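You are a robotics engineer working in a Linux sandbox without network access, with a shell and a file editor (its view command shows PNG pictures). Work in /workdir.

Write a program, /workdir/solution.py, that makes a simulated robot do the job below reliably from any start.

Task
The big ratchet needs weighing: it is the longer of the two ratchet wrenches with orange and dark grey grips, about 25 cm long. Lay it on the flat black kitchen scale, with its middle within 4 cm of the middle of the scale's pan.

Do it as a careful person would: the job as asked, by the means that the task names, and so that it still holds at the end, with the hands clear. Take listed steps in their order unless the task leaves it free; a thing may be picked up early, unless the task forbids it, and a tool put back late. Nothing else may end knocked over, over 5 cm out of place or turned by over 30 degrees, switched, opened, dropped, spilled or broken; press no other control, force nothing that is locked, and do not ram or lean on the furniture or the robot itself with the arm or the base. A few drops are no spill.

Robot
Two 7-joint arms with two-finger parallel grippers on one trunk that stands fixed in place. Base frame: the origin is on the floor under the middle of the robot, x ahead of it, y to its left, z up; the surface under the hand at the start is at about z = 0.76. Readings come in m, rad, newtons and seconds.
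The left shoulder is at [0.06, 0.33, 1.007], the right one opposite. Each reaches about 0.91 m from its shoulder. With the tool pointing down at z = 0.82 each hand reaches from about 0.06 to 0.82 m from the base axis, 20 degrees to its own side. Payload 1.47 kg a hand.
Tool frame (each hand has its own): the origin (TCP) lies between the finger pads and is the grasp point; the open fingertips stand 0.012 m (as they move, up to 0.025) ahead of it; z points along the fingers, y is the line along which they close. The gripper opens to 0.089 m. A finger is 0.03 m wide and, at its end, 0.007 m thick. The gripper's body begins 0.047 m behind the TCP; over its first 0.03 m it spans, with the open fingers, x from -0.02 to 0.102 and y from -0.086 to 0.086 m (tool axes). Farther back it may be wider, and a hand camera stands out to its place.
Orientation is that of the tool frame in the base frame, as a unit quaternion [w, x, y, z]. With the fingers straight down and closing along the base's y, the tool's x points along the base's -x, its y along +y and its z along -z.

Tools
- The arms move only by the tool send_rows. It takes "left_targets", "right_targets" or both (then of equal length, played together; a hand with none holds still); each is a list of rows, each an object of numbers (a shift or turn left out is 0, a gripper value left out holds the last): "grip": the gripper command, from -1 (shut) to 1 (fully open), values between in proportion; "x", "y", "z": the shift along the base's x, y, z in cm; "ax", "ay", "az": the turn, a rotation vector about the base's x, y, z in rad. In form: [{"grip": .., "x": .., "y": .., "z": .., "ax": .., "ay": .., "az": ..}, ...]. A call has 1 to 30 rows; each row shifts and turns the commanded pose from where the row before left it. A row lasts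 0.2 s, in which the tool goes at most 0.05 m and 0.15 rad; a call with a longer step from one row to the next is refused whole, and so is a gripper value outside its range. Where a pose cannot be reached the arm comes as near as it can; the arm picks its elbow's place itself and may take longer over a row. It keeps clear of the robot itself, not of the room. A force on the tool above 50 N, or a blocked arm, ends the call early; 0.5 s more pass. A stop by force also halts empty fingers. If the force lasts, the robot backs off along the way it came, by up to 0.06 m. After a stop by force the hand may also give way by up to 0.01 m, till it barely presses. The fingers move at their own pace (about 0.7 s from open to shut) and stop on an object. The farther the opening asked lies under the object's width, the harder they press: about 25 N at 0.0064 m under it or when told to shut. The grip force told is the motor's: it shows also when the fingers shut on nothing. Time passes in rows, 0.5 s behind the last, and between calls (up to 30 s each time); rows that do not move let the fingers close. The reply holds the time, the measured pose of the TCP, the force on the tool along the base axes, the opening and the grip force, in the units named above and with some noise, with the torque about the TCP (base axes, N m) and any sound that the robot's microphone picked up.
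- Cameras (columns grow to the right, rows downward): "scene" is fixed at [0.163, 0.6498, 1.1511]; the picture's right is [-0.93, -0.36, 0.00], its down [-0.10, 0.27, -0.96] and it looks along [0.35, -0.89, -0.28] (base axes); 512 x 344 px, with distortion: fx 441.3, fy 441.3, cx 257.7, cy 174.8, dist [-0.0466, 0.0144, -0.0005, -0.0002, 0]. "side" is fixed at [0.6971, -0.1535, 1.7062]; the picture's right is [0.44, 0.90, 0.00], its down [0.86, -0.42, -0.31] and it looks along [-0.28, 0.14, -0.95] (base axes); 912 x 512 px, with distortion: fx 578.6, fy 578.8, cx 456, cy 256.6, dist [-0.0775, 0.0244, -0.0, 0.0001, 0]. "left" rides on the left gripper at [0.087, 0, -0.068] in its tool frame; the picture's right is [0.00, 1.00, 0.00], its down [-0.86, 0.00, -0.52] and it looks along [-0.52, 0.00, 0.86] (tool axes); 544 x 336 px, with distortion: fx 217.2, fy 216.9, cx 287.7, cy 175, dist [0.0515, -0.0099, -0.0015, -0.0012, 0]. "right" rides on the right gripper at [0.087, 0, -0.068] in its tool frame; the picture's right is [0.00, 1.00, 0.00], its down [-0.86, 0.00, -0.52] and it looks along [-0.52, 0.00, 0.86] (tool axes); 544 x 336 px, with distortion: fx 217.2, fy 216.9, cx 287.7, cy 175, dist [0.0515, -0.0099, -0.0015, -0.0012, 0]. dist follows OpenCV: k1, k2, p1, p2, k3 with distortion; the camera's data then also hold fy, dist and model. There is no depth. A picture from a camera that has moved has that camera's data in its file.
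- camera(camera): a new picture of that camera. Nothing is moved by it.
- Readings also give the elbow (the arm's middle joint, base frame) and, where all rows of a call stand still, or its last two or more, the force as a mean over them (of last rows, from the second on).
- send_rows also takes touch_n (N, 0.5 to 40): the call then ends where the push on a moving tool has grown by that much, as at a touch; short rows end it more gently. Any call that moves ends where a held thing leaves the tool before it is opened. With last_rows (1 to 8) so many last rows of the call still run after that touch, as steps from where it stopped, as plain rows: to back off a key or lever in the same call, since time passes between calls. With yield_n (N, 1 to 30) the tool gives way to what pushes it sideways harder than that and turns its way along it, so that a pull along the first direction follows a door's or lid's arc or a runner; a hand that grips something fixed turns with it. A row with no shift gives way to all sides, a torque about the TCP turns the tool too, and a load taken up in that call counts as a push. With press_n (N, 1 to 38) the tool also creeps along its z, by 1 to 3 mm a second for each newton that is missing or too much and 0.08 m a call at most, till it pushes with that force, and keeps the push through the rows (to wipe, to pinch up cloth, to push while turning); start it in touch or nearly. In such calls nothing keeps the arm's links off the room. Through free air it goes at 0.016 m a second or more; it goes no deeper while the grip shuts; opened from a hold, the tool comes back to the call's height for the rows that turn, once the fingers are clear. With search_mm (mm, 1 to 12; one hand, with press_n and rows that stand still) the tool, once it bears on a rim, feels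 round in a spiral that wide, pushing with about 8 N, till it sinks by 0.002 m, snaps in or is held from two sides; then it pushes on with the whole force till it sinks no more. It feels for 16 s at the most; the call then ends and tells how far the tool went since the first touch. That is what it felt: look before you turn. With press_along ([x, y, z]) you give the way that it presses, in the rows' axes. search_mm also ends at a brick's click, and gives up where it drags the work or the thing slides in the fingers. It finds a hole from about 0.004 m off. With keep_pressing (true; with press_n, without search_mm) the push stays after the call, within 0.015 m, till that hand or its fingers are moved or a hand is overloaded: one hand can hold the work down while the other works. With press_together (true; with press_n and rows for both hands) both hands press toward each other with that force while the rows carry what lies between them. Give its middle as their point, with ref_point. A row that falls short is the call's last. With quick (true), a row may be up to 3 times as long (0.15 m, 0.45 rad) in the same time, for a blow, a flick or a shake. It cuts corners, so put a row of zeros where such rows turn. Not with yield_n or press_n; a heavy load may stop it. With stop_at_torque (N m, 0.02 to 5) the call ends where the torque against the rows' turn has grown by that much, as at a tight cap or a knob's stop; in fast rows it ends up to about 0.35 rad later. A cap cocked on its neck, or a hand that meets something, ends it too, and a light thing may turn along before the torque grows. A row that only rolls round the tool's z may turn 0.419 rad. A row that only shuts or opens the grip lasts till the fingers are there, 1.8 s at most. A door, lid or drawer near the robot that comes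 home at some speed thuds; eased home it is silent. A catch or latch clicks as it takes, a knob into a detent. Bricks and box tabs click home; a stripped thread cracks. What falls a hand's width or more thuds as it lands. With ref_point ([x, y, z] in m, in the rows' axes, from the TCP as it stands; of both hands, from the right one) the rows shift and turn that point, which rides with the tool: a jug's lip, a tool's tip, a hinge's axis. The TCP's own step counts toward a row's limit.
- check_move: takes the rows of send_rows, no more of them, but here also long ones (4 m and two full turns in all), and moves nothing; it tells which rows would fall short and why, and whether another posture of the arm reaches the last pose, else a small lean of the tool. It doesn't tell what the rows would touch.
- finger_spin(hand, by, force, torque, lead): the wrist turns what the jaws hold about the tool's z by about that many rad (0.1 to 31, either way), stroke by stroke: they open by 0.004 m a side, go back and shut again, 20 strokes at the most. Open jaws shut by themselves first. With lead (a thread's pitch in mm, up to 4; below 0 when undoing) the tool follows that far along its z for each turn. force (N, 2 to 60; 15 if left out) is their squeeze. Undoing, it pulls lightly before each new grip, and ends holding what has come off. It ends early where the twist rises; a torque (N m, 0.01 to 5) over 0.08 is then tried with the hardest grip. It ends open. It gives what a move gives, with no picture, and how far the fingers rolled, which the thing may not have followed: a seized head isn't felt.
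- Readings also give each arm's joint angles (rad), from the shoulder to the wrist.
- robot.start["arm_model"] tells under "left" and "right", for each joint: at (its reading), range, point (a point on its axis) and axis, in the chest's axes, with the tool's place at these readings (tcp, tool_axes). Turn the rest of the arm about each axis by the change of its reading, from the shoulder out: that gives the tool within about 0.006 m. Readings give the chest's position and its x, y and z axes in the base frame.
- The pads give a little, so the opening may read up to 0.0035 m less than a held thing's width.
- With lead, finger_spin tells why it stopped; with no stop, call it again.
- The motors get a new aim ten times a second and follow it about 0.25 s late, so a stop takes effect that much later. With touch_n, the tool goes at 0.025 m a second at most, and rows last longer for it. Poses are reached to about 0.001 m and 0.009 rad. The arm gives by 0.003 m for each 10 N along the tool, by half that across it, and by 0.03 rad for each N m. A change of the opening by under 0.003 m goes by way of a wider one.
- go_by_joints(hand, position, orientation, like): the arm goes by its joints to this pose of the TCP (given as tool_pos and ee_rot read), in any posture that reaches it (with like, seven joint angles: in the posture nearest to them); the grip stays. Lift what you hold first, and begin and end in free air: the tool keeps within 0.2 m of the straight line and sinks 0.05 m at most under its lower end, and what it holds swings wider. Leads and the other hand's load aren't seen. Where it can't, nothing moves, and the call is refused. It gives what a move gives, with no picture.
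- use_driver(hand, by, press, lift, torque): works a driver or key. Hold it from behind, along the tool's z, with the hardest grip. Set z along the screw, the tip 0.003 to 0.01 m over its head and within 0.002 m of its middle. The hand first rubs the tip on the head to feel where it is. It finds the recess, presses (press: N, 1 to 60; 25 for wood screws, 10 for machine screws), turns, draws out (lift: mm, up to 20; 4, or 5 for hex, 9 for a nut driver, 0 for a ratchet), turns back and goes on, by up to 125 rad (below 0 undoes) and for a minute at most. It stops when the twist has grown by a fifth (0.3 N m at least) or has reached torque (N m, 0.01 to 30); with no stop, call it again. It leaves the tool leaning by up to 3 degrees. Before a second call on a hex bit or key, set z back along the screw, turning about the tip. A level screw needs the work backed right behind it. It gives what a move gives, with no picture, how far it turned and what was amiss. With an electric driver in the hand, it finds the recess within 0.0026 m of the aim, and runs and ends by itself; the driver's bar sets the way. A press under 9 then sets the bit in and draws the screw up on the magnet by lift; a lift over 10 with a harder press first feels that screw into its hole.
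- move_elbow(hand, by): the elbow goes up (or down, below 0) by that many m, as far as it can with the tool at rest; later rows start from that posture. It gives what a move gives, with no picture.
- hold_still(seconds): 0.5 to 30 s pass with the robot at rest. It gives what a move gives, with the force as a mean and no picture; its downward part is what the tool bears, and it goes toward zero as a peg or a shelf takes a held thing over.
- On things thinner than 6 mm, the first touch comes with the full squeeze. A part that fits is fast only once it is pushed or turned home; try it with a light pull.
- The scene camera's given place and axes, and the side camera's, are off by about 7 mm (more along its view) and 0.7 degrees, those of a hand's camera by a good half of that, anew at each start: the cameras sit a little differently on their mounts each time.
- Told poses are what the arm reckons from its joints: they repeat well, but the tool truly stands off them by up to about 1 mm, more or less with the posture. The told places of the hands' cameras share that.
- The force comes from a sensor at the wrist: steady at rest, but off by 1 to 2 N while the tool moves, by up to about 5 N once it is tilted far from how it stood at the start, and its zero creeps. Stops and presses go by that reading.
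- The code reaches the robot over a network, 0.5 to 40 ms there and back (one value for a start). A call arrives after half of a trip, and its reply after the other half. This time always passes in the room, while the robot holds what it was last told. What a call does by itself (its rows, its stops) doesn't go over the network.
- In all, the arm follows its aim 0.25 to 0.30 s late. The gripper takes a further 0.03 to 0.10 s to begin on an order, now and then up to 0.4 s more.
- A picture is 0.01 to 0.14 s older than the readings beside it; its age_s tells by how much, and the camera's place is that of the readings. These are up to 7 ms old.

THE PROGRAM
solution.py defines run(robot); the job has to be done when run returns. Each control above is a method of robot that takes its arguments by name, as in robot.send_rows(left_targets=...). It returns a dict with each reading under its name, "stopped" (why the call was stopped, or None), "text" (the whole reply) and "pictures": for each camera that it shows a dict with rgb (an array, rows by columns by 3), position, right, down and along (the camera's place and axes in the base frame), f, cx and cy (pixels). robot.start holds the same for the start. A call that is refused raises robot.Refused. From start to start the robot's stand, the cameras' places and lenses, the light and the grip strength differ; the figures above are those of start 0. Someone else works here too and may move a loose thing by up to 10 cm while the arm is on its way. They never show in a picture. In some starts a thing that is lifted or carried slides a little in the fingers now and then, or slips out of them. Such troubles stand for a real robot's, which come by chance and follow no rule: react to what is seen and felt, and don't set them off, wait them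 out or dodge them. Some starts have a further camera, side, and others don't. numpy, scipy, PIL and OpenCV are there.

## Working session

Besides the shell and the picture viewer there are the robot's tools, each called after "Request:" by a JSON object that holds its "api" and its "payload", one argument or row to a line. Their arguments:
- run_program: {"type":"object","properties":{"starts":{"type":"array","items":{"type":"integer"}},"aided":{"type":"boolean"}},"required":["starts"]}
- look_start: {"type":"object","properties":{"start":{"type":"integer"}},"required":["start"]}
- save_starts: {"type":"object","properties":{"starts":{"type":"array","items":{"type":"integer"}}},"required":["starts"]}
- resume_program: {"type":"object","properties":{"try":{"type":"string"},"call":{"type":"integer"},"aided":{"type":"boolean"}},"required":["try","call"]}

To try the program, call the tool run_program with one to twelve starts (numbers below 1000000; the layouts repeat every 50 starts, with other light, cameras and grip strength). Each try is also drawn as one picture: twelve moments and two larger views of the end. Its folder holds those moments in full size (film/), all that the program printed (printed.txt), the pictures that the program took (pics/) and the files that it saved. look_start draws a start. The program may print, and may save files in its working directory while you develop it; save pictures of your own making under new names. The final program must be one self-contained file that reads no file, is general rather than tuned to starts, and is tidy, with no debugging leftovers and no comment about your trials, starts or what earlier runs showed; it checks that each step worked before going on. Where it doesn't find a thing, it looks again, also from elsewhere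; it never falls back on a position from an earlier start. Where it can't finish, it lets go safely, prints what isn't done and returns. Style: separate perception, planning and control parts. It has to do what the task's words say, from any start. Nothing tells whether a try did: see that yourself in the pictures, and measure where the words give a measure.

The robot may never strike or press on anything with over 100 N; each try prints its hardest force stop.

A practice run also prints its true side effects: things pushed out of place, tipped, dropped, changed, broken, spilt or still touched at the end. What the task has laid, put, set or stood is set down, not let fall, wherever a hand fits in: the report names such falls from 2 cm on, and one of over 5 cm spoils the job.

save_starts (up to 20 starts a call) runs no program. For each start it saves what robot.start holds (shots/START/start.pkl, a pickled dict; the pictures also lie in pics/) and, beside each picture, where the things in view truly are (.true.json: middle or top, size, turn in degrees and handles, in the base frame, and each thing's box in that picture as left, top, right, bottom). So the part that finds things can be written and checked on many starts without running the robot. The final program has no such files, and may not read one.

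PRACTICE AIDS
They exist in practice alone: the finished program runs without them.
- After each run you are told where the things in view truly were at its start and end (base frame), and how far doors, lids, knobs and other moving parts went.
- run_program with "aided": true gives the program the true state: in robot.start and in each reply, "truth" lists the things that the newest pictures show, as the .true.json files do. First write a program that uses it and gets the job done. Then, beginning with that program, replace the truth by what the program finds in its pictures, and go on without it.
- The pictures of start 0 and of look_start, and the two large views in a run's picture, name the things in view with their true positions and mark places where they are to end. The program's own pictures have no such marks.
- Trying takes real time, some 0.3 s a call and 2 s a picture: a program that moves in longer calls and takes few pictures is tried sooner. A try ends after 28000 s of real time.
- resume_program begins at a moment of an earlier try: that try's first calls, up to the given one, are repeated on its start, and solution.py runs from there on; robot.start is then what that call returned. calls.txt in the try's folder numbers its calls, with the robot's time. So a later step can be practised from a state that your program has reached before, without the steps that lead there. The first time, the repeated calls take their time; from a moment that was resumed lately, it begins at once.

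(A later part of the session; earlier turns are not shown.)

```bash
cd /workdir; ls; ls dev; wc -l dev/p[0-9]_*.py; cat dev/p1_*.py dev/p5_*.py
```

```text
dev
pics
runs
shots
solution.py
start0
collect.py
core.py
geo.py
harness.py
harness2.py
inject.py
load.py
m_left.png
m_scene.png
m_side.png
mkinj.py
mont.py
p1_head.py
p2_view.py
p3_ratchet.py
p4_scale.py
p5_plan.py
p6_hands.py
p7_job.py
probe.py
sheet.py
summ.py
t1.py
t10.py
t11.py
t12.py
t13.py
t14.py
t15.py
t2.py
t3.py
t4.py
t5.py
t6.py
t7.py
t8.py
t9.py
z.png
   71 dev/p1_head.py
  112 dev/p2_view.py
  203 dev/p3_ratchet.py
  131 dev/p4_scale.py
  139 dev/p5_plan.py
  142 dev/p6_hands.py
  198 dev/p7_job.py
  996 total
"""Lay the big ratchet on the kitchen scale.

One hand carries the ratchet by its shaft while the other watches the scale.
Both things are found with the hand cameras, by fitting models of their shape.
The file has three parts: perception, planning and control.
"""
from contextlib import suppress
from dataclasses import dataclass, replace
from itertools import product

import cv2
import numpy as np
from scipy.ndimage import map_coordinates
from scipy.optimize import least_squares, minimize
from scipy.spatial.transform import Rotation

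# Lengths are in m, angles in rad and forces in N; places are in the base frame.
UP = np.array([0.0, 0.0, 1.0])
TABLE_Z = 0.76

# The gripper, in the tool frame.
FULL_OPENING = 0.089
FINGER_HALF_WIDTH = 0.015
FINGER_THICKNESS = 0.007
TIP_AHEAD_OPEN = 0.012
TIP_AHEAD_SHUT = 0.025

# The ratchet. Stations run along its axis, from its middle toward its head.
BUTT, COLLAR_BACK, COLLAR_FRONT, HEAD_END = -0.125, -0.038, -0.024, 0.125
GRIP_STATIONS = (-0.125, -0.123, -0.118, -0.108, -0.085, -0.060, -0.044, -0.032, -0.026, -0.024)
GRIP_RADII = (0.0060, 0.0100, 0.0133, 0.0146, 0.0168, 0.0155, 0.0139, 0.0147, 0.0139, 0.0133)
PANEL_END, PANEL_HALF_WIDTH = -0.087, 0.008      # orange panels on two opposite faces
PANEL_FILLET = 0.007                             # where they run into the orange collar
EYE_STATION, EYE_RADIUS = -0.1165, 0.006         # orange hanging eye through those faces
BELLY_STATION, DRIVE_STATION = -0.085, 0.106     # where grip and head bear on a surface
SOCKET_REACH = 0.045                             # from the axis to the end of the socket
AXIS_HEIGHT, REST_PITCH = 0.018, 0.05            # of its middle and axis as it lies on a level

# The scale, in its own frame: x from the display toward the far end of the plate.
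PLATE_HALF, PLATE_CORNER = np.array([0.110, 0.085]), 0.018
PLATE_Z = TABLE_Z + 0.018
PAN_MIDDLE, PAN_NEAR_EDGE = np.array([0.018, 0.0]), -0.074
DISPLAY_MIDDLE, DISPLAY_HALF = np.array([-0.086, 0.0]), np.array([0.014, 0.031])
TARE_BUTTON = np.array([-0.086, -0.055])


def ramp(value, low, high):
    """0 up to low, 1 from high on, linear between."""
    return np.clip((value - low) / (high - low), 0.0, 1.0)


def wrap(angle):
    return (angle + np.pi) % (2 * np.pi) - np.pi


def unit(vector):
    return vector / np.linalg.norm(vector, axis=-1, keepdims=True)


def direction(heading):
    return np.array([np.cos(heading), np.sin(heading), 0.0])


def box(xs, ys, zs):
    return np.array(list(product(xs, ys, zs)))


def turn_2d(angle):
    return np.array([[np.cos(angle), -np.sin(angle)], [np.sin(angle), np.cos(angle)]])


# ---------------------------------------------------------------------------
# Planning
# ---------------------------------------------------------------------------

FINGERS_DOWN = np.diag([-1.0, 1.0, -1.0])
ELBOW_UP = {"left": [0.9, 0.0, -0.45, 1.9, -0.1, 1.5, -2.6], "right": [1.3, -0.5, -0.8, 2.0, -0.4, 1.5, -2.5]}

# Where a hand looks over the bench from: x, y to its own side, z and pitch.
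LOOKOUTS = ((0.33, 0.20, 1.02, 0.45), (0.48, 0.18, 1.00, 0.20), (0.38, 0.36, 1.08, 0.20),
            (0.55, 0.16, 1.04, 0.10), (0.38, 0.16, 0.96, 0.25))
# Grasps of the shaft, the best balanced first: the station, and the opening on the way down.
GRASPS = ((0.008, 0.033), (0.020, 0.028), (-0.002, 0.028))
TIPS_UNDER_AXIS, TIPS_OVER_TABLE = 0.0155, 0.0025
HOVER = 0.06                # of the hand over its place of grasp or release
CARRY_CLEARANCE = 0.021     # of the ratchet over the plate; low, so that a slip does no harm
LAY_OFF_MIDDLE = 0.020      # how far from the pan's middle the ratchet's middle may be aimed
KEEP_OFF_MIDDLE = 0.032     # and how far from there it may be seen to lie


@dataclass
class Pose:
    """A place of the TCP, and the hand's turn from fingers down with its camera toward the robot."""
    position: np.ndarray
    yaw: float = 0.0
    pitch: float = 0.0      # the fingers toward the camera's side, so that it looks more steeply down
    roll: float = 0.0       # the fingers toward the hand's left

    @property
    def angles(self):
        return np.array([self.yaw, self.pitch, self.roll])

    @property
    def axes(self):
        return Rotation.from_euler("ZYX", self.angles).as_matrix() @ FINGERS_DOWN

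    def angle_to(self, other):
        return float(np.linalg.norm(other.angles - self.angles))

    def is_near(self, other):
        return np.linalg.norm(other.position - self.position) < 0.006 and self.angle_to(other) < 0.05

    def toward(self, other, share):
        return Pose(self.position + share * (other.position - self.position),
                    *(self.angles + share * (other.angles - self.angles)))

    def at_height(self, height):
        return replace(self, position=np.array([*self.position[:2], height]))

    def moved(self, shift):
        return replace(self, position=self.position + shift)


def wrist_yaw(yaw, side):
    """The yaw as that arm's wrist counts it: the left turns freely leftward, the right rightward."""
    return wrap(yaw - side * 1.3) + side * 1.3


def lookout_pose(lookout, side):
    x, y, z, pitch = lookout
    return Pose(np.array([x, side * y, z]), pitch=pitch)


def watch_poses(scale, ratchet, side):
    """Places from which the idle hand sees the scale, out of the carrying hand's way."""
    y = side * max(side * scale.centre[1], side * ratchet.middle[1])
    return [Pose(np.array([scale.centre[0] + ahead, y + side * aside, z]), pitch=0.3, roll=-0.2 * side)
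            for ahead, aside, z in ((0.03, 0.25, 1.04), (0.10, 0.30, 1.12), (-0.02, 0.30, 1.00))]


def stereo_poses(ratchet, side):
    """Two close views of the grip, a little to either side."""
    return [Pose(ratchet.at(-0.045) + aside * ratchet.left + 0.125 * UP, wrist_yaw(ratchet.heading, side))
            for aside in (0.05 * side, -0.04 * side)]


def grasp_pose(ratchet, station, side):
    """Across the shaft, as deep as the fingertips may go, with the camera over the grip."""
    point = ratchet.at(station)
    tips = max(point[2] - TIPS_UNDER_AXIS, TABLE_Z + TIPS_OVER_TABLE)
    return Pose(point, wrist_yaw(ratchet.heading, side)).at_height(tips + TIP_AHEAD_SHUT)


def carried(ratchet, before, after):
    """Where a held ratchet is once the upright hand has gone from one pose to another."""
    turn = after.yaw - before.yaw
    offset = Rotation.from_euler("z", turn).apply(ratchet.middle - before.position)
    return replace(ratchet, middle=after.position + offset, heading=wrap(ratchet.heading + turn))


def at_carry_height(pose, held):
    return pose.moved((PLATE_Z + CARRY_CLEARANCE - held.underside) * UP)


def drawn_out_pose(pose, held, scale):
    """Back along the ratchet's own line, out from among its neighbours, till abreast of the scale."""
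    ahead = direction(held.heading)
    way = np.clip((held.middle[:2] - scale.pan_middle) @ ahead[:2] - 0.03, 0.0, 0.25)
    return pose.moved(-way * ahead)


def bearing_margin(middle, heading):
    """How far inside the pan grip and head bear, whichever way the socket points (scale's frame)."""
    bearings = np.array([(BELLY_STATION, 0.0), (DRIVE_STATION, 0.0),
                         (DRIVE_STATION - 0.005, 0.025), (DRIVE_STATION - 0.005, -0.025)])
    points = middle[..., None, :] + bearings @ turn_2d(heading).T
    return np.minimum(plate_margin(points), points[..., 0] - PAN_NEAR_EDGE).min(axis=-1)


def tare_clearance(middle, heading):
    """How far the ratchet's axis or socket lies from the tare button (scale's frame)."""
    along, across = np.moveaxis((TARE_BUTTON - middle) @ turn_2d(heading), -1, 0)
    return np.minimum(np.hypot(along - np.clip(along, BUTT, HEAD_END), across),
                      np.hypot(along - DRIVE_STATION, across - np.clip(across, -SOCKET_REACH, SOCKET_REACH)))


def laying_poses(scale, held, pose, side):
    """Hand poses over the scale, the best first. The ratchet outspans the pan, so it goes aslant."""
    offsets = np.array(list(product(np.linspace(-LAY_OFF_MIDDLE, LAY_OFF_MIDDLE, 21), repeat=2)))
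    offsets = offsets[np.linalg.norm(offsets, axis=1) <= LAY_OFF_MIDDLE]
    middles, options = PAN_MIDDLE + offsets, []
    for heading in np.radians(np.arange(-180, 180, 5)):
        margins = np.where(tare_clearance(middles, heading) > 0.04, bearing_margin(middles, heading), -1.0)
        merits = margins - 0.2 * np.linalg.norm(offsets, axis=1)
        best = merits.argmax()
        if margins[best] > 0.002:
            turned = replace(pose, yaw=wrist_yaw(pose.yaw + scale.heading + heading - held.heading, side))
            shift = scale.place(middles[best]) - carried(held, pose, turned).middle[:2]
            options.append((0.005 * pose.angle_to(turned) - merits[best], turned.moved(np.append(shift, 0.0))))
    return [option for _, option in sorted(options, key=lambda option: option[0])]


def lies_on_scale(ratchet, scale):
    """Whether it rests on the plate alone, well within the asked distance of the pan's middle."""
    bearings = scale.local(ratchet.at(np.array([BELLY_STATION, DRIVE_STATION])))
    return (np.linalg.norm(ratchet.middle[:2] - scale.pan_middle) < KEEP_OFF_MIDDLE
            and abs(ratchet.middle[2] - AXIS_HEIGHT - PLATE_Z) < 0.008
            and plate_margin(bearings).min() > -0.003)
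```

```bash
cd /workdir; cat dev/p6_*.py dev/p7_*.py
```

```text
# ---------------------------------------------------------------------------
# Control: arms and cameras
# ---------------------------------------------------------------------------

ROW_TIME, ROWS_PER_CALL = 0.2, 30
SETTLING_ROWS = [{"x": 0.0}] * 2


class Setback(Exception):
    """A step did not work out."""


def grip_command(opening):
    return float(np.clip(2 * opening / FULL_OPENING - 1, -1, 1))


def row_between(before, after):
    shift = 100 * (after.position - before.position)
    turn = Rotation.from_matrix(after.axes @ before.axes.T).as_rotvec()
    return dict(zip(("x", "y", "z", "ax", "ay", "az"), map(float, (*shift, *turn))))


class Rig:
    """The robot and its latest readings."""

    def __init__(self, robot):
        self.robot, self.readings = robot, robot.start

    def call(self, control, **arguments):
        try:
            reply = getattr(self.robot, control)(**arguments)
        except self.robot.Refused as refusal:
            raise Setback(f"{control} was refused: {refusal}") from refusal
        if "left_tool_pos" in reply:
            self.readings = reply
        return reply


class Hand:
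    """One arm with its gripper and camera."""

    def __init__(self, rig, name):
        self.rig, self.name = rig, name
        self.side = 1 if name == "left" else -1
        self.mount_shift, self._finger_views = np.zeros(3), []

    def read(self, what):
        return np.asarray(self.rig.readings[f"{self.name}_{what}"], float)

    @property
    def axes(self):
        return Rotation.from_quat(np.roll(self.read("ee_rot"), -1)).as_matrix()

    @property
    def pose(self):
        yaw, pitch, roll = Rotation.from_matrix(self.axes @ FINGERS_DOWN.T).as_euler("ZYX")
        return Pose(self.read("tool_pos"), wrist_yaw(yaw, self.side), pitch, roll)

    @property
    def opening(self):
        return float(self.read("width"))

    def look(self):
        """A new view. The first few with open fingers also calibrate the camera's mount."""
        picture = self.rig.call("camera", camera=self.name)["pictures"][self.name]
        state = picture, self.read("tool_pos"), self.axes, self.opening
        if len(self._finger_views) < 4 and self.opening > FULL_OPENING - 0.001:
            self._finger_views.append(View(*state))
            self.mount_shift = calibrate_mount(self._finger_views)
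        return View(*state, self.mount_shift)

    def _rows(self, poses, speed, turn_rate=0.65):
        """Rows through the poses, easing in and out of each leg."""
        stops = [self.pose]
        for goal in poses:
            here = stops[-1]
            seconds = max(np.linalg.norm(goal.position - here.position) / speed, here.angle_to(goal) / turn_rate)
            count = max(2, int(np.ceil(1.5 * seconds / ROW_TIME)))
            stops += [here.toward(goal, share * share * (3 - 2 * share)) for share in np.arange(1, count + 1) / count]
        return [row_between(before, after) for before, after in zip(stops[:-1], stops[1:])]

    def can_reach(self, pose):
        reply = self.rig.call("check_move", **{f"{self.name}_targets": [row_between(self.pose, pose)]})
        return "fall short" not in reply["text"]

    def _send(self, rows, **options):
        """Play the rows; returns why they were stopped, or None."""
        for first in range(0, len(rows), ROWS_PER_CALL):
            batch = {f"{self.name}_targets": rows[first:first + ROWS_PER_CALL]}
            stopped = self.rig.call("send_rows", **batch, **options)["stopped"]
            if stopped:
                return stopped
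        return None

    def _go(self, poses, speed, opening=None):
        rows = self._rows(poses, speed)
        if opening is not None:
            rows[0]["grip"] = grip_command(opening)
        stopped = self._send(rows + SETTLING_ROWS)
        if stopped:
            raise Setback(f"the {self.name} hand was stopped ({stopped})")

    def move(self, *poses, speed=0.15):
        """Go through the poses in free air, and check that the last one was reached."""
        self._go(poses, speed)
        if not self.pose.is_near(poses[-1]):
            raise Setback(f"the {self.name} hand fell short of its pose")

    def travel(self, goal, opening=FULL_OPENING):
        """Take the empty hand as near to a pose as it gets, crossing over at the greater height."""
        here = self.pose
        rise = goal.position[2] - here.position[2]
        corner = here.moved(rise * UP) if rise > 0 else goal.moved(-rise * UP)
        self._go([corner, goal] if abs(rise) > 0.03 else [goal], 0.22, opening)

    def feel_down(self, height, force, speed=0.02):
        """Sink straight toward that height; returns whether a touch ended the way."""
        drop = self.pose.position[2] - height
        count = int(np.clip(np.ceil(drop / (speed * ROW_TIME)), 1, ROWS_PER_CALL))
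        return bool(self._send([{"z": float(-100 * drop / count)}] * count, touch_n=force))

    def set_opening(self, opening):
        self._send([{"grip": grip_command(opening)}] + SETTLING_ROWS)

    def load(self):
        """The downward force on the tool, as a mean at rest."""
        self.rig.call("hold_still", seconds=0.5)
        return -float(self.read("wrist_force")[2])

    def settle_posture(self, pose):
        """Go to a pose with the elbow up and the wrist unwound, whatever the posture now."""
        here = self.pose
        clear = np.array([min(here.position[0], pose.position[0]), here.position[1],
                          max(here.position[2], pose.position[2])])
        if np.linalg.norm(clear - here.position) > 0.06:
            self.travel(replace(here, position=clear))
        quaternion = np.roll(Rotation.from_matrix(pose.axes).as_quat(), 1)
        with suppress(Setback):     # where that is refused, the present posture has to do
            self.rig.call("go_by_joints", hand=self.name, position=pose.position.tolist(),
                          orientation=quaternion.tolist(), like=ELBOW_UP[self.name])


# ---------------------------------------------------------------------------
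# Control: the job
# ---------------------------------------------------------------------------

ATTEMPTS = 6
SAFE_HEIGHT = TABLE_Z + 0.2
SHAFT_OPENINGS = (0.009, 0.021)     # what the fingers may read when shut on the shaft
LEAST_WEIGHT = 3.5                  # the big ratchet weighs about 6 N
RELEASE_OPENING = 0.037


class Job:
    def __init__(self, robot):
        rig = Rig(robot)
        self.hands = [Hand(rig, "left"), Hand(rig, "right")]
        self.carrier, self.watcher = self.hands
        self.blocked_grasps = 0
        self.gripping = False
        self.trail = []     # where the carrier has been since the lift

    def attempt(self):
        """Do the job from the bench as it now is; raises Setback where a step fails."""
        for hand in (self.carrier, self.watcher):
            hand.look()
            hand.settle_posture(lookout_pose(LOOKOUTS[0], hand.side))
        scale, ratchet = self.survey()
        self.share_roles(scale, ratchet)
        ratchet, _ = self.sight(ratchet)
        if not lies_on_scale(ratchet, scale):
            held = self.pick_up(ratchet)
            held, scale = self.carry(held, scale)
            ratchet, views = self.sight(self.set_down(held))
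            scale = self.watch_scale(scale, ratchet, views)
            if not lies_on_scale(ratchet, scale):
                raise Setback("the ratchet does not lie well on the scale")
        self.carrier.travel(lookout_pose(LOOKOUTS[0], self.carrier.side))
        return np.linalg.norm(ratchet.middle[:2] - scale.pan_middle)

    def survey(self):
        """Look over the bench, from more and more places, till both things are found."""
        scale = ratchet = None
        for lookout in LOOKOUTS:
            for hand in self.hands:
                hand.travel(lookout_pose(lookout, hand.side))
            views = [hand.look() for hand in self.hands]
            scale = scale or find_scale(views)
            ratchet = best_of([ratchet, *map(find_ratchet, views)])
            if scale and ratchet and ratchet.match >= SURE_MATCH:
                break
        if not (scale and ratchet):
            raise Setback(f"the {'big ratchet' if scale else 'scale'} was not found")
        return scale, ratchet

    def share_roles(self, scale, ratchet):
        """The hand on the ratchet's side of the scale carries it, unless only the other reaches it."""
        side = 1 if ratchet.middle[1] >= scale.centre[1] else -1
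        for carrier, watcher in (self.hands[::side], self.hands[::-side]):
            watcher.travel(watch_poses(scale, ratchet, watcher.side)[0])
            if carrier.can_reach(grasp_pose(ratchet, GRASPS[0][0], carrier.side)):
                self.carrier, self.watcher = carrier, watcher
                return
        raise Setback("the big ratchet is out of reach")

    def sight(self, rough):
        """The ratchet's pose from two close views, and those views."""
        views = []
        for pose in stereo_poses(rough, self.carrier.side):
            self.carrier.travel(pose)
            views.append(self.carrier.look())
        found = best_of(map(find_ratchet, views))
        ratchet = found and fit_ratchet(found, views)
        if not ratchet or ratchet.match < FAIR_MATCH:
            raise Setback("close views do not show the big ratchet in one place")
        return ratchet, views

    def watch_scale(self, scale, ratchet, carrier_views):
        """Find the scale anew with both cameras; failing that, the watcher looks from elsewhere."""
        for view in carrier_views:
            ratchet.hide_in(view)
        for elsewhere in (None, *watch_poses(scale, ratchet, self.watcher.side)[1:]):
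            if elsewhere:
                self.watcher.travel(elsewhere)
            view = self.watcher.look()
            view.hide_other_gripper(self.carrier.pose.position, self.carrier.axes)
            ratchet.hide_in(view)
            found = find_scale([view, *carrier_views])
            if found:
                if np.linalg.norm(found.centre - scale.centre) > 0.02:
                    self.watcher.travel(watch_poses(found, ratchet, self.watcher.side)[0])
                return found
        raise Setback("the scale is no longer seen")

    def pick_up(self, ratchet):
        """Take the ratchet by its shaft and lift it; returns its pose in the air."""
        hand = self.carrier
        station, opening = GRASPS[self.blocked_grasps % len(GRASPS)]
        hand.travel(grasp_pose(ratchet, station, hand.side).moved(HOVER * UP), opening)
        ratchet = follow_ratchet(ratchet, hand.look())
        if not ratchet:
            raise Setback("the ratchet is no longer under the hand")
        grasp = grasp_pose(ratchet, station, hand.side)
        hand.move(grasp.moved(HOVER * UP))
        empty_load = hand.load()

        if hand.feel_down(grasp.position[2], force=4.0):
            hand.move(hand.pose.moved(0.002 * UP))
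            if hand.pose.position[2] > grasp.position[2] + 0.008:
                self.blocked_grasps += 1
                raise Setback("a finger met something beside the shaft")
        between = follow_ratchet(ratchet, hand.look())
        if not between or np.linalg.norm((between.at(station) - ratchet.at(station))[:2]) > 0.008:
            raise Setback("the shaft is not between the fingers")

        self.gripping = True
        hand.set_opening(0.0)
        if not self.holds_shaft():
            self.blocked_grasps += 1
            raise Setback("the fingers did not shut on the shaft")
        held = self.take_along(between, at_carry_height(hand.pose, between), speed=0.08)
        if hand.load() - empty_load < LEAST_WEIGHT:
            raise Setback("what was lifted is too light for the big ratchet")
        return held

    def holds_shaft(self):
        return SHAFT_OPENINGS[0] < self.carrier.opening < SHAFT_OPENINGS[1]

    def take_along(self, held, goal, speed=0.15):
        """Move the held ratchet; returns its new pose."""
        before = self.carrier.pose
        self.carrier.move(goal, speed=speed)
        self.trail.append(goal)
        if not self.holds_shaft():
            raise Setback("the ratchet slipped out of the fingers")
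        return carried(held, before, self.carrier.pose)

    def carry(self, held, scale):
        """Bring the ratchet over the pan, making up for a slide in the fingers or a shift of the scale."""
        hand = self.carrier
        held = self.take_along(held, drawn_out_pose(hand.pose, held, scale))
        for _ in range(5):
            view = hand.look()
            held = follow_ratchet(held, view) or held
            if held.underside < PLATE_Z + CARRY_CLEARANCE / 2:
                held = self.take_along(held, at_carry_height(hand.pose, held))
            scale = self.watch_scale(scale, held, [view])
            goal = next(filter(hand.can_reach, laying_poses(scale, held, hand.pose, hand.side)), None)
            if goal is None:
                raise Setback("the scale is out of reach")
            if hand.pose.is_near(goal):
                return held, scale
            held = self.take_along(held, goal)
        raise Setback("the ratchet did not come to rest over the pan")

    def set_down(self, held):
        """Lower the ratchet till the plate bears it, and let go; returns where it was left."""
        hand, above = self.carrier, self.carrier.pose
        contact = above.position[2] - (held.underside - PLATE_Z)
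        if not hand.feel_down(contact - 0.010, force=3.0) or hand.pose.position[2] > contact + 0.010:
            raise Setback("the plate was not felt where it was seen")
        laid = carried(held, above, hand.pose)
        self.release()
        return laid

    def release(self):
        self.gripping, self.trail = False, []
        self.carrier.set_opening(RELEASE_OPENING)
        self.carrier.move(self.carrier.pose.moved(HOVER * UP), speed=0.1)

    def let_go_safely(self):
        """After a setback: put back what is still held, and raise the hand clear of the bench."""
        hand = self.carrier
        if self.gripping:
            with suppress(Setback):
                hand.load()
                if self.holds_shaft() and self.trail:
                    hand.move(*reversed(self.trail))
            with suppress(Setback):
                if self.holds_shaft():
                    hand.feel_down(TABLE_Z + TIP_AHEAD_SHUT, force=3.0)
            with suppress(Setback):
                self.release()
        with suppress(Setback):
            hand.move(hand.pose.at_height(max(hand.pose.position[2], SAFE_HEIGHT)))
            hand.set_opening(FULL_OPENING)


def run(robot):
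    job = Job(robot)
    for _ in range(ATTEMPTS):
        try:
            off_middle = job.attempt()
        except Setback as setback:
            print(f"Setback: {setback}.")
            job.let_go_safely()
        else:
            print(f"Done: the big ratchet lies on the scale, {100 * off_middle:.1f} cm from the middle of the pan.")
            return
    print("Not done: the big ratchet was not seen to lie on the middle of the scale.")
```

```bash
cd /workdir; cat dev/p2_*.py dev/p3_*.py dev/p4_*.py
```

```text
# ---------------------------------------------------------------------------
# Perception: hand-camera pictures
# ---------------------------------------------------------------------------

def tip_ahead(opening):
    """How far the fingertips stand ahead of the TCP; they swing on an arc."""
    return TIP_AHEAD_SHUT - (TIP_AHEAD_SHUT - TIP_AHEAD_OPEN) * (opening / FULL_OPENING) ** 2


class View:
    """A hand camera's picture, with its geometry and colour classes."""

    def __init__(self, picture, tcp, tool_axes, opening, mount_shift=(0.0, 0.0, 0.0)):
        self.tcp, self.tool_axes, self.opening = tcp, tool_axes, opening
        self.position = np.asarray(picture["position"], float) + tool_axes @ mount_shift
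        self.axes = np.array([picture["right"], picture["down"], picture["along"]], float)
        self.focal = np.array([picture["f"], picture.get("fy", picture["f"])], float)
        self.centre = np.array([picture["cx"], picture["cy"]], float)
        self.lens = np.asarray(picture.get("dist", np.zeros(5)), float)
        self.rgb = cv2.GaussianBlur(np.asarray(picture["rgb"], np.float32), (0, 0), 0.7)

        red, green, blue = cv2.split(self.rgb)
        self.shade = np.log(green + 20)
        hue = (green - blue) / np.maximum(red - blue, 1.0)
        self.orange = (ramp((red - green) / (red + green + blue + 150), 0.04, 0.19)
                       * ramp(hue, 0.10, 0.20) * ramp(red, 60, 100))
        self.green = ramp((green - np.maximum(red, blue)) / (green + 20), 0.05, 0.13)
        pale = ramp(np.maximum(red, green), 105, 165)
        self.grey = (1 - self.orange) * (1 - np.maximum(self.green, pale))

        self.clear = np.zeros(red.shape, np.float32)
        self.clear[2:-2, 2:-2] = 1.0
        self._hide_fingers()

    def project(self, points):
        """Pixel places (column, row) of points; far outside for those not ahead of the camera."""
        local = (points - self.position) @ self.axes.T
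        depth = np.maximum(local[..., 2], 1e-3)
        x, y = np.clip(local[..., 0] / depth, -2, 2), np.clip(local[..., 1] / depth, -2, 2)
        k1, k2, p1, p2, k3 = self.lens
        r2 = np.minimum(x * x + y * y, 3.0)
        gain = 1 + r2 * (k1 + r2 * (k2 + r2 * k3))
        bent = np.stack([x * gain + 2 * p1 * x * y + p2 * (r2 + 2 * x * x),
                         y * gain + 2 * p2 * x * y + p1 * (r2 + 2 * y * y)], -1)
        return np.where(local[..., 2:] > 1e-3, self.centre + self.focal * bent, -1e3)

    def on_level(self, pixels, height):
        """The points at this height that the pixels show."""
        matrix = np.array([[self.focal[0], 0, self.centre[0]],
                           [0, self.focal[1], self.centre[1]], [0, 0, 1]])
        flat = cv2.undistortPoints(np.asarray(pixels, float).reshape(-1, 1, 2), matrix, self.lens)[:, 0]
        rays = np.column_stack([flat, np.ones(len(flat))]) @ self.axes
        rays = rays[rays[:, 2] < -0.2]
        return self.position + rays * ((height - self.position[2]) / rays[:, 2:])

    def from_tool(self, points):
        return self.tcp + np.asarray(points) @ self.tool_axes.T

    def hide(self, corners):
        """Mark as unusable what the convex body with these corners covers."""
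        corners = corners[(corners - self.position) @ self.axes[2] > 0.01]
        if len(corners) >= 3:
            outline = cv2.convexHull(np.round(self.project(corners)).astype(np.int32))
            cv2.fillConvexPoly(self.clear, outline, 0.0)

    def hide_other_gripper(self, tcp, tool_axes):
        for part in (box((-0.02, 0.02), (-0.06, 0.06), (0.025, -0.05)),
                     box((-0.04, 0.11), (-0.09, 0.09), (-0.045, -0.25))):
            self.hide(tcp + part @ tool_axes.T)

    def _hide_fingers(self):
        inner, tip = self.opening / 2 - 0.002, tip_ahead(self.opening) + 0.003
        for side in (-1, 1):
            for thickness, front, back in ((0.014, tip, tip - 0.05), (0.030, tip - 0.035, tip - 0.06)):
                self.hide(self.from_tool(box((-0.018, 0.019), (side * inner, side * (inner + thickness)),
                                             (front, back))))


def sample(layer, pixels, outside="constant"):
    return map_coordinates(layer, [pixels[..., 1], pixels[..., 0]], order=1, mode=outside)


def calibrate_mount(views):
    """How far a hand camera sits from its told place (tool axes), from its open fingers' outline.

    The views come from one camera, so the fingers stay put while the background changes.
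    """
    view = views[0]
    shade = np.max([each.shade for each in views], axis=0)
    x, y, z = FINGER_HALF_WIDTH, view.opening / 2, tip_ahead(view.opening)
    chain = np.array([(x, y + FINGER_THICKNESS, z - 0.016), (x, y + FINGER_THICKNESS, z),
                      (x, y, z), (-x, y, z), (-x, y, z - 0.030)])
    points, normals = [], []
    for side in (-1, 1):
        corners = view.from_tool(chain * (1, side, 1))
        for start, end in zip(corners[:-1], corners[1:]):
            along = unit(view.project(end) - view.project(start))
            points.append(start + np.linspace(0.15, 0.85, 8)[:, None] * (end - start))
            normals.append(np.tile(side * np.array([-along[1], along[0]]), (8, 1)))
    points, normals = np.concatenate(points), np.concatenate(normals)

    best, contrast = np.zeros(3), 0.0
    for step, count in ((0.0015, 7), (0.0004, 4)):
        ticks = np.arange(-count, count + 1) * step
        shifts = best + np.stack(np.meshgrid(ticks, ticks, ticks), -1).reshape(-1, 3)
        pixels = view.project(points - (shifts @ view.tool_axes.T)[:, None])
        rise = sample(shade, pixels + 1.5 * normals, "nearest") - sample(shade, pixels - 1.5 * normals, "nearest")
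        scores = np.tanh(rise / 0.5).mean(axis=1)
        best, contrast = shifts[scores.argmax()], scores.max()
    return best if contrast > 0.3 else np.zeros(3)


# ---------------------------------------------------------------------------
# Perception: the ratchet
# ---------------------------------------------------------------------------

@dataclass
class Ratchet:
    middle: np.ndarray
    heading: float              # of the axis, toward the head
    pitch: float = REST_PITCH   # head up
    roll: float = 0.0           # of the panels' normal, up from the left of the heading
    match: float = 0.0          # 0 to 1: how well the pictures bear this pose out

    @property
    def axis(self):
        return np.cos(self.pitch) * direction(self.heading) + np.sin(self.pitch) * UP

    @property
    def left(self):
        return direction(self.heading + np.pi / 2)

    @property
    def underside(self):
        """The height of its lowest point."""
        dips = np.array([BELLY_STATION, DRIVE_STATION]) * np.sin(self.pitch - REST_PITCH)
        return self.middle[2] + dips.min() - AXIS_HEIGHT

    def at(self, station):
        return self.middle + np.multiply.outer(station, self.axis)

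    def shifted(self, step):
        return Ratchet(self.middle + step[:3], self.heading + step[3], self.pitch + step[4], self.roll + step[5])

    def hide_in(self, view):
        for part in (box((BUTT, HEAD_END), (-0.018, 0.018), (-0.015, 0.015)),
                     box((DRIVE_STATION - 0.02, HEAD_END), (-SOCKET_REACH, SOCKET_REACH), (-0.015, 0.015))):
            view.hide(self.middle + part @ np.array([self.axis, self.left, UP]))


SHARP_RANGE = 0.16          # nearer than this, a picture shows finer detail than the model has
GRIP_GRID = [grid.ravel() for grid in np.meshgrid(
    np.concatenate([np.arange(-0.132, -0.044, 0.003), np.arange(-0.0435, -0.012, 0.0015)]),
    np.linspace(-1.4, 1.4, 25))]


def grip_appearance(ratchet, view, blur):
    """Pixels on and around the grip, with how much of each is grip and how much is orange."""
    station, across = GRIP_GRID
    radius = np.interp(station, GRIP_STATIONS, GRIP_RADII)
    axis, left = ratchet.axis, ratchet.left
    to_camera = view.position - ratchet.at(COLLAR_BACK)
    facing = unit(to_camera - (to_camera @ axis) * axis)
    bulge = np.sqrt(np.maximum(1 - across ** 2, 0))
    outward = across[:, None] * np.cross(axis, facing) + bulge[:, None] * facing
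    pixels = view.project(ratchet.at(station) + radius[:, None] * outward)

    soft = blur * max(np.linalg.norm(to_camera), SHARP_RANGE) / view.focal[0]

    def within(margin):
        return ramp(margin, -soft, soft)

    face = np.cos(ratchet.roll) * left + np.sin(ratchet.roll) * np.cross(axis, left)
    off_face = np.arccos(np.minimum(np.abs(unit(outward) @ face), 1.0)) * radius
    foreshortening = np.maximum(bulge, 0.3)
    into_collar, into_panel = station - COLLAR_BACK, (PANEL_HALF_WIDTH - off_face) * foreshortening
    into_orange = np.hypot(np.maximum(into_collar + PANEL_FILLET, 0),
                           np.maximum(into_panel + PANEL_FILLET, 0)) - PANEL_FILLET
    eye = within((EYE_RADIUS - np.hypot(off_face, station - EYE_STATION)) * foreshortening)
    body = within((1 - np.abs(across)) * radius) * within(station - BUTT) * within(COLLAR_FRONT - station)
    return pixels, body, body * np.maximum(within(into_orange) * within(station - PANEL_END), 0.8 * eye)


def shaft_evidence(ratchet, view):
    """0 to 1: how clearly a straight shaft runs on from the collar; 1 if it is out of sight."""
    across = np.linspace(-0.010, 0.010, 11)[:, None] * ratchet.left
    pixels = view.project(ratchet.at(np.linspace(-0.012, 0.048, 16))[:, None] + across)
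    shade = sample(view.shade, pixels)[(sample(view.clear, pixels) > 0.9).all(axis=1)]
    if len(shade) < 6:
        return 1.0
    steps = np.abs(np.diff(shade, axis=1)).mean(), np.abs(shade[2:] - shade[:-2]).mean() / 2
    return float(ramp(steps[0] / (steps[1] + 0.01), 1.0, 2.0))


def grip_match(ratchet, view):
    """How well a view shows the big ratchet at this pose (0 to 1), or None if it is out of sight."""
    pixels, body, orange = grip_appearance(ratchet, view, 1.5)
    station = GRIP_GRID[0]
    clear = sample(view.clear, pixels) > 0.9
    dark = clear & (body > 0.9) & (orange < 0.1)
    collar = (orange > 0.5) & (station > COLLAR_BACK)
    if (clear & collar).sum() <= 0.4 * collar.sum() or dark.sum() < 60:
        return None
    seen_orange, seen_grey = sample(view.orange, pixels), sample(view.grey, pixels)

    def overlap(part):      # sheen washes the colour out, so weak orange counts where orange belongs
        return (np.minimum(orange, 1.8 * seen_orange)[part].sum()
                / max(np.maximum(orange, seen_orange)[part].sum(), 1e-6))

    rear = dark & (station < PANEL_END)
    return float(min(overlap(clear), overlap(clear & (station > COLLAR_BACK)))
                 * min(seen_grey[part].mean() for part in (dark, rear) if part.sum() >= 60)
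                 * (0.6 + 0.4 * shaft_evidence(ratchet, view)))


def fit_ratchet(guess, views, leeway=(0.05, 0.05, 0.02, 1.0, 0.06, 3.0), blurs=(4.0, 1.5)):
    """Refine a pose on the views; leeway says how freely each of its six numbers may leave the guess."""
    scale = np.array([0.001, 0.001, 0.001, 0.01, 0.01, 0.05])
    step = np.zeros(6)
    for blur in blurs:
        layers = []
        for view in views:
            closeness = max(1.0, SHARP_RANGE / np.linalg.norm(view.position - guess.at(COLLAR_BACK)))
            smooth = [cv2.GaussianBlur(layer, (0, 0), 0.45 * blur * closeness) for layer in (view.orange, view.grey)]
            pixels = grip_appearance(guess.shifted(step), view, blur)[0]
            layers.append((view, *smooth, sample(view.clear, pixels)))

        def misfit(change):
            total = step + change * scale
            ratchet = guess.shifted(total)
            parts = [total / leeway]
            for view, seen_orange, seen_grey, clear in layers:
                pixels, body, orange = grip_appearance(ratchet, view, blur)
                parts.append(clear * (sample(seen_orange, pixels, "nearest") - orange))
                parts.append(0.6 * clear * (sample(seen_grey, pixels, "nearest") - (body - orange)))
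            return np.concatenate(parts)

        def slopes(change):
            return np.column_stack([(misfit(change + nudge) - misfit(change - nudge)) / 0.6
                                    for nudge in 0.3 * np.eye(6)])

        step = step + scale * least_squares(misfit, np.zeros(6), slopes, x_scale=3.0,
                                            max_nfev=14, ftol=1e-4, xtol=1e-3).x
    ratchet = guess.shifted(step)
    matches = [match for match in (grip_match(ratchet, view) for view in views) if match is not None]
    return replace(ratchet, heading=wrap(ratchet.heading), match=min(matches, default=0.0))


def ratchet_guesses(view, height, count=8):
    """Rough poses from one view: an orange patch that is collar and panel of a long dark grip."""
    top = height + 0.008
    headings = np.arange(0, 2 * np.pi, np.radians(6))
    ahead = np.array([direction(heading) for heading in headings])
    left = np.cross(UP, ahead)
    grip = np.maximum(view.grey, 0.7 * view.orange)

    def share(spots, layer, forwards, widths, unseen):
        offsets = np.stack([forward * ahead + width * left for forward in forwards for width in widths], 1)
        pixels = view.project(spots[:, None, None] + offsets)
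        clear = sample(view.clear, pixels)
        return (clear * sample(layer, pixels) + (1 - clear) * unseen).mean(axis=2)

    ranked = []
    patches, labels = cv2.connectedComponents(((view.orange > 0.6) & (view.clear > 0)).astype(np.uint8))
    for label in range(1, patches):
        spots = view.on_level(np.argwhere(labels == label)[:, ::-1], top)
        spots = spots[np.unique(np.round(spots[:, :2] / 0.004), axis=0, return_index=True)[1]]
        if not 10 <= len(spots) <= 400:
            continue
        apart = spots[None] - spots[:, None]
        covered = (np.abs(apart @ ahead.T + 0.027) < 0.039) & (np.abs(apart @ left.T) < 0.020)
        score = (covered.mean(axis=1) ** 2
                 * share(spots, view.orange, (-0.002, 0.002), (-0.011, -0.006, 0, 0.006, 0.011), 0.0)
                 * share(spots, grip, np.arange(-0.08, -0.015, 0.012), (-0.01, 0, 0.01), 0.7) ** 2
                 * share(spots, view.grey, (-0.066, -0.075), (-0.01, 0, 0.01), 0.7)
                 * (1 - share(spots, view.orange, (0.015, 0.022), (-0.008, 0, 0.008), 0.0)))
        for _ in range(3):
            spot, index = np.unravel_index(score.argmax(), score.shape)
            collar = spots[spot] - (top - height) * UP
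            middle = collar - (COLLAR_BACK + COLLAR_FRONT) / 2 * ahead[index]
            guess = Ratchet(middle, wrap(headings[index]))
            ranked.append(replace(guess, match=score[spot, index] * (0.3 + 0.7 * shaft_evidence(guess, view))))
            near = np.linalg.norm(apart[spot], axis=1) < 0.02
            score[np.ix_(near, np.abs(wrap(headings - headings[index])) < 0.35)] = 0
    return sorted((guess for guess in ranked if guess.match > 0.03), key=lambda guess: -guess.match)[:count]


def with_best_roll(ratchet, view):
    def misfit(roll):
        pixels, _, orange = grip_appearance(replace(ratchet, roll=roll), view, 3.0)
        return np.sum(sample(view.clear, pixels) * (sample(view.orange, pixels) - orange) ** 2)
    return replace(ratchet, roll=min(np.arange(-0.5, 0.5, 0.0625) * np.pi, key=misfit))


FAIR_MATCH, SURE_MATCH = 0.5, 0.7


def best_of(finds):
    return max(filter(None, finds), key=lambda find: find.match, default=None)


def find_ratchet(view):
    """The big ratchet in one view, or None. A single distant view tells its height only roughly."""
    fits = [fit_ratchet(with_best_roll(guess, view), [view], leeway=(0.05, 0.05, 0.005, 1.0, 0.03, 3.0))
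            for guess in ratchet_guesses(view, TABLE_Z + AXIS_HEIGHT)]
    find_ratchet.fits = fits  # DEV
    return best_of(fit for fit in fits if fit.match >= FAIR_MATCH)


def follow_ratchet(expected, view):
    """The ratchet near its expected pose in one close view, or None."""
    fit = fit_ratchet(expected, [view], leeway=(0.01, 0.01, 0.005, 0.2, 0.03, 1.0), blurs=(8.0, 4.0, 1.5))
    return fit if fit.match >= FAIR_MATCH else None


# ---------------------------------------------------------------------------
# Perception: the scale
# ---------------------------------------------------------------------------

@dataclass
class Scale:
    centre: np.ndarray      # x and y of the plate
    heading: float          # from the display toward the far end
    match: float = 0.0

    def place(self, local):
        """Base x and y of points given in the scale's frame."""
        return self.centre + local @ turn_2d(self.heading).T

    def local(self, points):
        return (points[..., :2] - self.centre) @ turn_2d(self.heading)

    @property
    def pan_middle(self):
        return self.place(PAN_MIDDLE)


def plate_margin(local):
    """How far inside the plate's rounded outline these points of the scale's frame lie."""
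    beyond = np.abs(local) - (PLATE_HALF - PLATE_CORNER)
    return PLATE_CORNER - np.linalg.norm(np.maximum(beyond, 0), axis=-1) - np.minimum(beyond.max(axis=-1), 0)


def rectangle_sides(middle, half, corner, spacing):
    """Points on the straight sides, with +1 where a side's normal is along x and -1 where along y."""
    points, senses = [], []
    for normal in (0, 1):
        run = half[1 - normal] - corner
        for along in np.linspace(-run, run, int(2 * run / spacing) + 1):
            for side in (-half[normal], half[normal]):
                points.append(middle + ((side, along) if normal == 0 else (along, side)))
                senses.append(1 - 2 * normal)
    return np.array(points), np.array(senses)


PLATE_SIDES = rectangle_sides(np.zeros(2), PLATE_HALF, PLATE_CORNER, 0.005)
DISPLAY_SIDES = rectangle_sides(DISPLAY_MIDDLE, DISPLAY_HALF, 0.003, 0.004)
DISPLAY_FACE = rectangle_sides(DISPLAY_MIDDLE, DISPLAY_HALF - 0.004, 0.0, 0.004)[0]
DISPLAY_SURROUND = rectangle_sides(DISPLAY_MIDDLE, DISPLAY_HALF + 0.005, 0.0, 0.004)[0]
BARE_PAN = np.array(list(product(np.arange(-0.06, 0.101, 0.01), np.arange(-0.075, 0.076, 0.01))))


class TopMap:
    """Views laid flat at the height of the plate: where it is plain, and where which edges run.

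    An edge is a complex number: its strength (to 1) and twice the angle of its normal.
    """
    CELL = 0.0025
    GRAIN = 0.022 ** 2      # squared change of log colour per cell that still counts as plain
    LOW, HIGH = np.array([0.10, -0.65]), np.array([0.90, 0.65])

    def __init__(self, views):
        x, y = np.meshgrid(*(np.arange(low, high, self.CELL) for low, high in zip(self.LOW, self.HIGH)))
        cells = np.dstack([x, y, np.full_like(x, PLATE_Z)])
        edges = plain = shade = weights = self.seen = 0.0
        for view in views:
            pixels = view.project(cells).astype(np.float32)
            colour = cv2.remap(np.log(view.rgb + 30), pixels, None, cv2.INTER_LINEAR)
            colour = cv2.GaussianBlur(colour, (0, 0), 0.7)
            slope_y, slope_x = np.gradient(colour, axis=(0, 1))
            xx, yy, xy = (cv2.GaussianBlur(moment.mean(axis=2), (0, 0), 0.8)
                          for moment in (slope_x * slope_x, slope_y * slope_y, slope_x * slope_y))
            clear = cv2.erode(cv2.remap(view.clear, pixels, None, cv2.INTER_NEAREST), np.ones((5, 5)))
            weight = clear * np.maximum(np.linalg.norm(cells - view.position, axis=2), 0.25) ** -3
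            edges = edges + weight * (xx - yy + 2j * xy) / (xx + yy + 4 * self.GRAIN)
            plain = plain + weight * self.GRAIN / (xx + yy + self.GRAIN)
            shade = shade + weight * colour[..., 1]
            weights, self.seen = weights + weight, np.maximum(self.seen, clear)
        self.edges, self.plain, self.shade = (layer / (weights + 1e-6) for layer in (edges, plain, shade))

    def _read(self, layer, scale, local):
        return sample(layer, (scale.place(local) - self.LOW) / self.CELL)

    def evidence(self, scale):
        """Means over the plate's outline, the display's outline and the bare pan; unseen points count 0."""
        outlines = [np.mean(senses * (self._read(self.edges, scale, points) * np.exp(-2j * scale.heading)).real)
                    for points, senses in (PLATE_SIDES, DISPLAY_SIDES)]
        return np.array([*outlines, self._read(self.plain, scale, BARE_PAN).mean()])

    def match(self, scale):
        """0 to 1: how well the parts in sight bear out a plain plate with a pale display."""
        sight = [self._read(self.seen, scale, points).mean() for points in (PLATE_SIDES[0], DISPLAY_SIDES[0], BARE_PAN)]
        face, surround = (self._read(self.shade, scale, points)[self._read(self.seen, scale, points) > 0.99]
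                          for points in (DISPLAY_FACE, DISPLAY_SURROUND))
        if min(len(face), len(surround)) < 8:
            return 0.0
        shown = np.maximum(self.evidence(scale), 0) / np.maximum(sight, 0.4)
        return float(np.prod(shown) ** (1 / 3) * ramp(np.percentile(face, 70) - np.median(surround), 0.1, 0.4))

    def likely_scales(self):
        """For each of many headings, the place where the scale's pattern fits best."""
        reach = int(np.linalg.norm(PLATE_HALF) / self.CELL) + 1

        def correlate(layer, heading, points, weights):
            kernel = np.zeros((2 * reach + 1, 2 * reach + 1), np.float32)
            columns, rows = np.round(points @ turn_2d(heading).T / self.CELL + reach).astype(int).T
            np.add.at(kernel, (rows, columns), weights)
            return cv2.filter2D(layer.astype(np.float32), -1, kernel, borderType=cv2.BORDER_CONSTANT)

        sides = np.concatenate([PLATE_SIDES[0], DISPLAY_SIDES[0]])
        senses = np.concatenate([PLATE_SIDES[1] / len(PLATE_SIDES[1]), 0.6 * DISPLAY_SIDES[1] / len(DISPLAY_SIDES[1])])
        for heading in np.radians(np.arange(-180, 180, 4)):
            score = (correlate((self.edges * np.exp(-2j * heading)).real, heading, sides, senses)
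                     + correlate(self.plain - 0.4 * self.seen, heading, BARE_PAN, 0.7 / len(BARE_PAN)))
            row, column = np.unravel_index(score.argmax(), score.shape)
            yield Scale(self.LOW + self.CELL * np.array([column, row]), heading, score[row, column])

    def fit(self, guess):
        def scale_at(step):
            return Scale(guess.centre + step[:2], guess.heading + 10 * step[2])

        options = {"initial_simplex": np.vstack([np.zeros(3), 0.002 * np.eye(3)]), "xatol": 1e-4, "fatol": 1e-3}
        scale = scale_at(minimize(lambda step: -self.evidence(scale_at(step)) @ (1.0, 0.6, 0.3), np.zeros(3),
                                  method="Nelder-Mead", options=options).x)
        return replace(scale, match=self.match(scale))


def find_scale(views):
    """The scale in these views, or None."""
    top = TopMap(views)
    guesses = sorted(top.likely_scales(), key=lambda guess: -guess.match)[:12]
    best = max(map(top.fit, guesses), key=lambda fit: fit.match)
    find_scale.best = best  # DEV
    return best if best.match >= FAIR_MATCH else None
```

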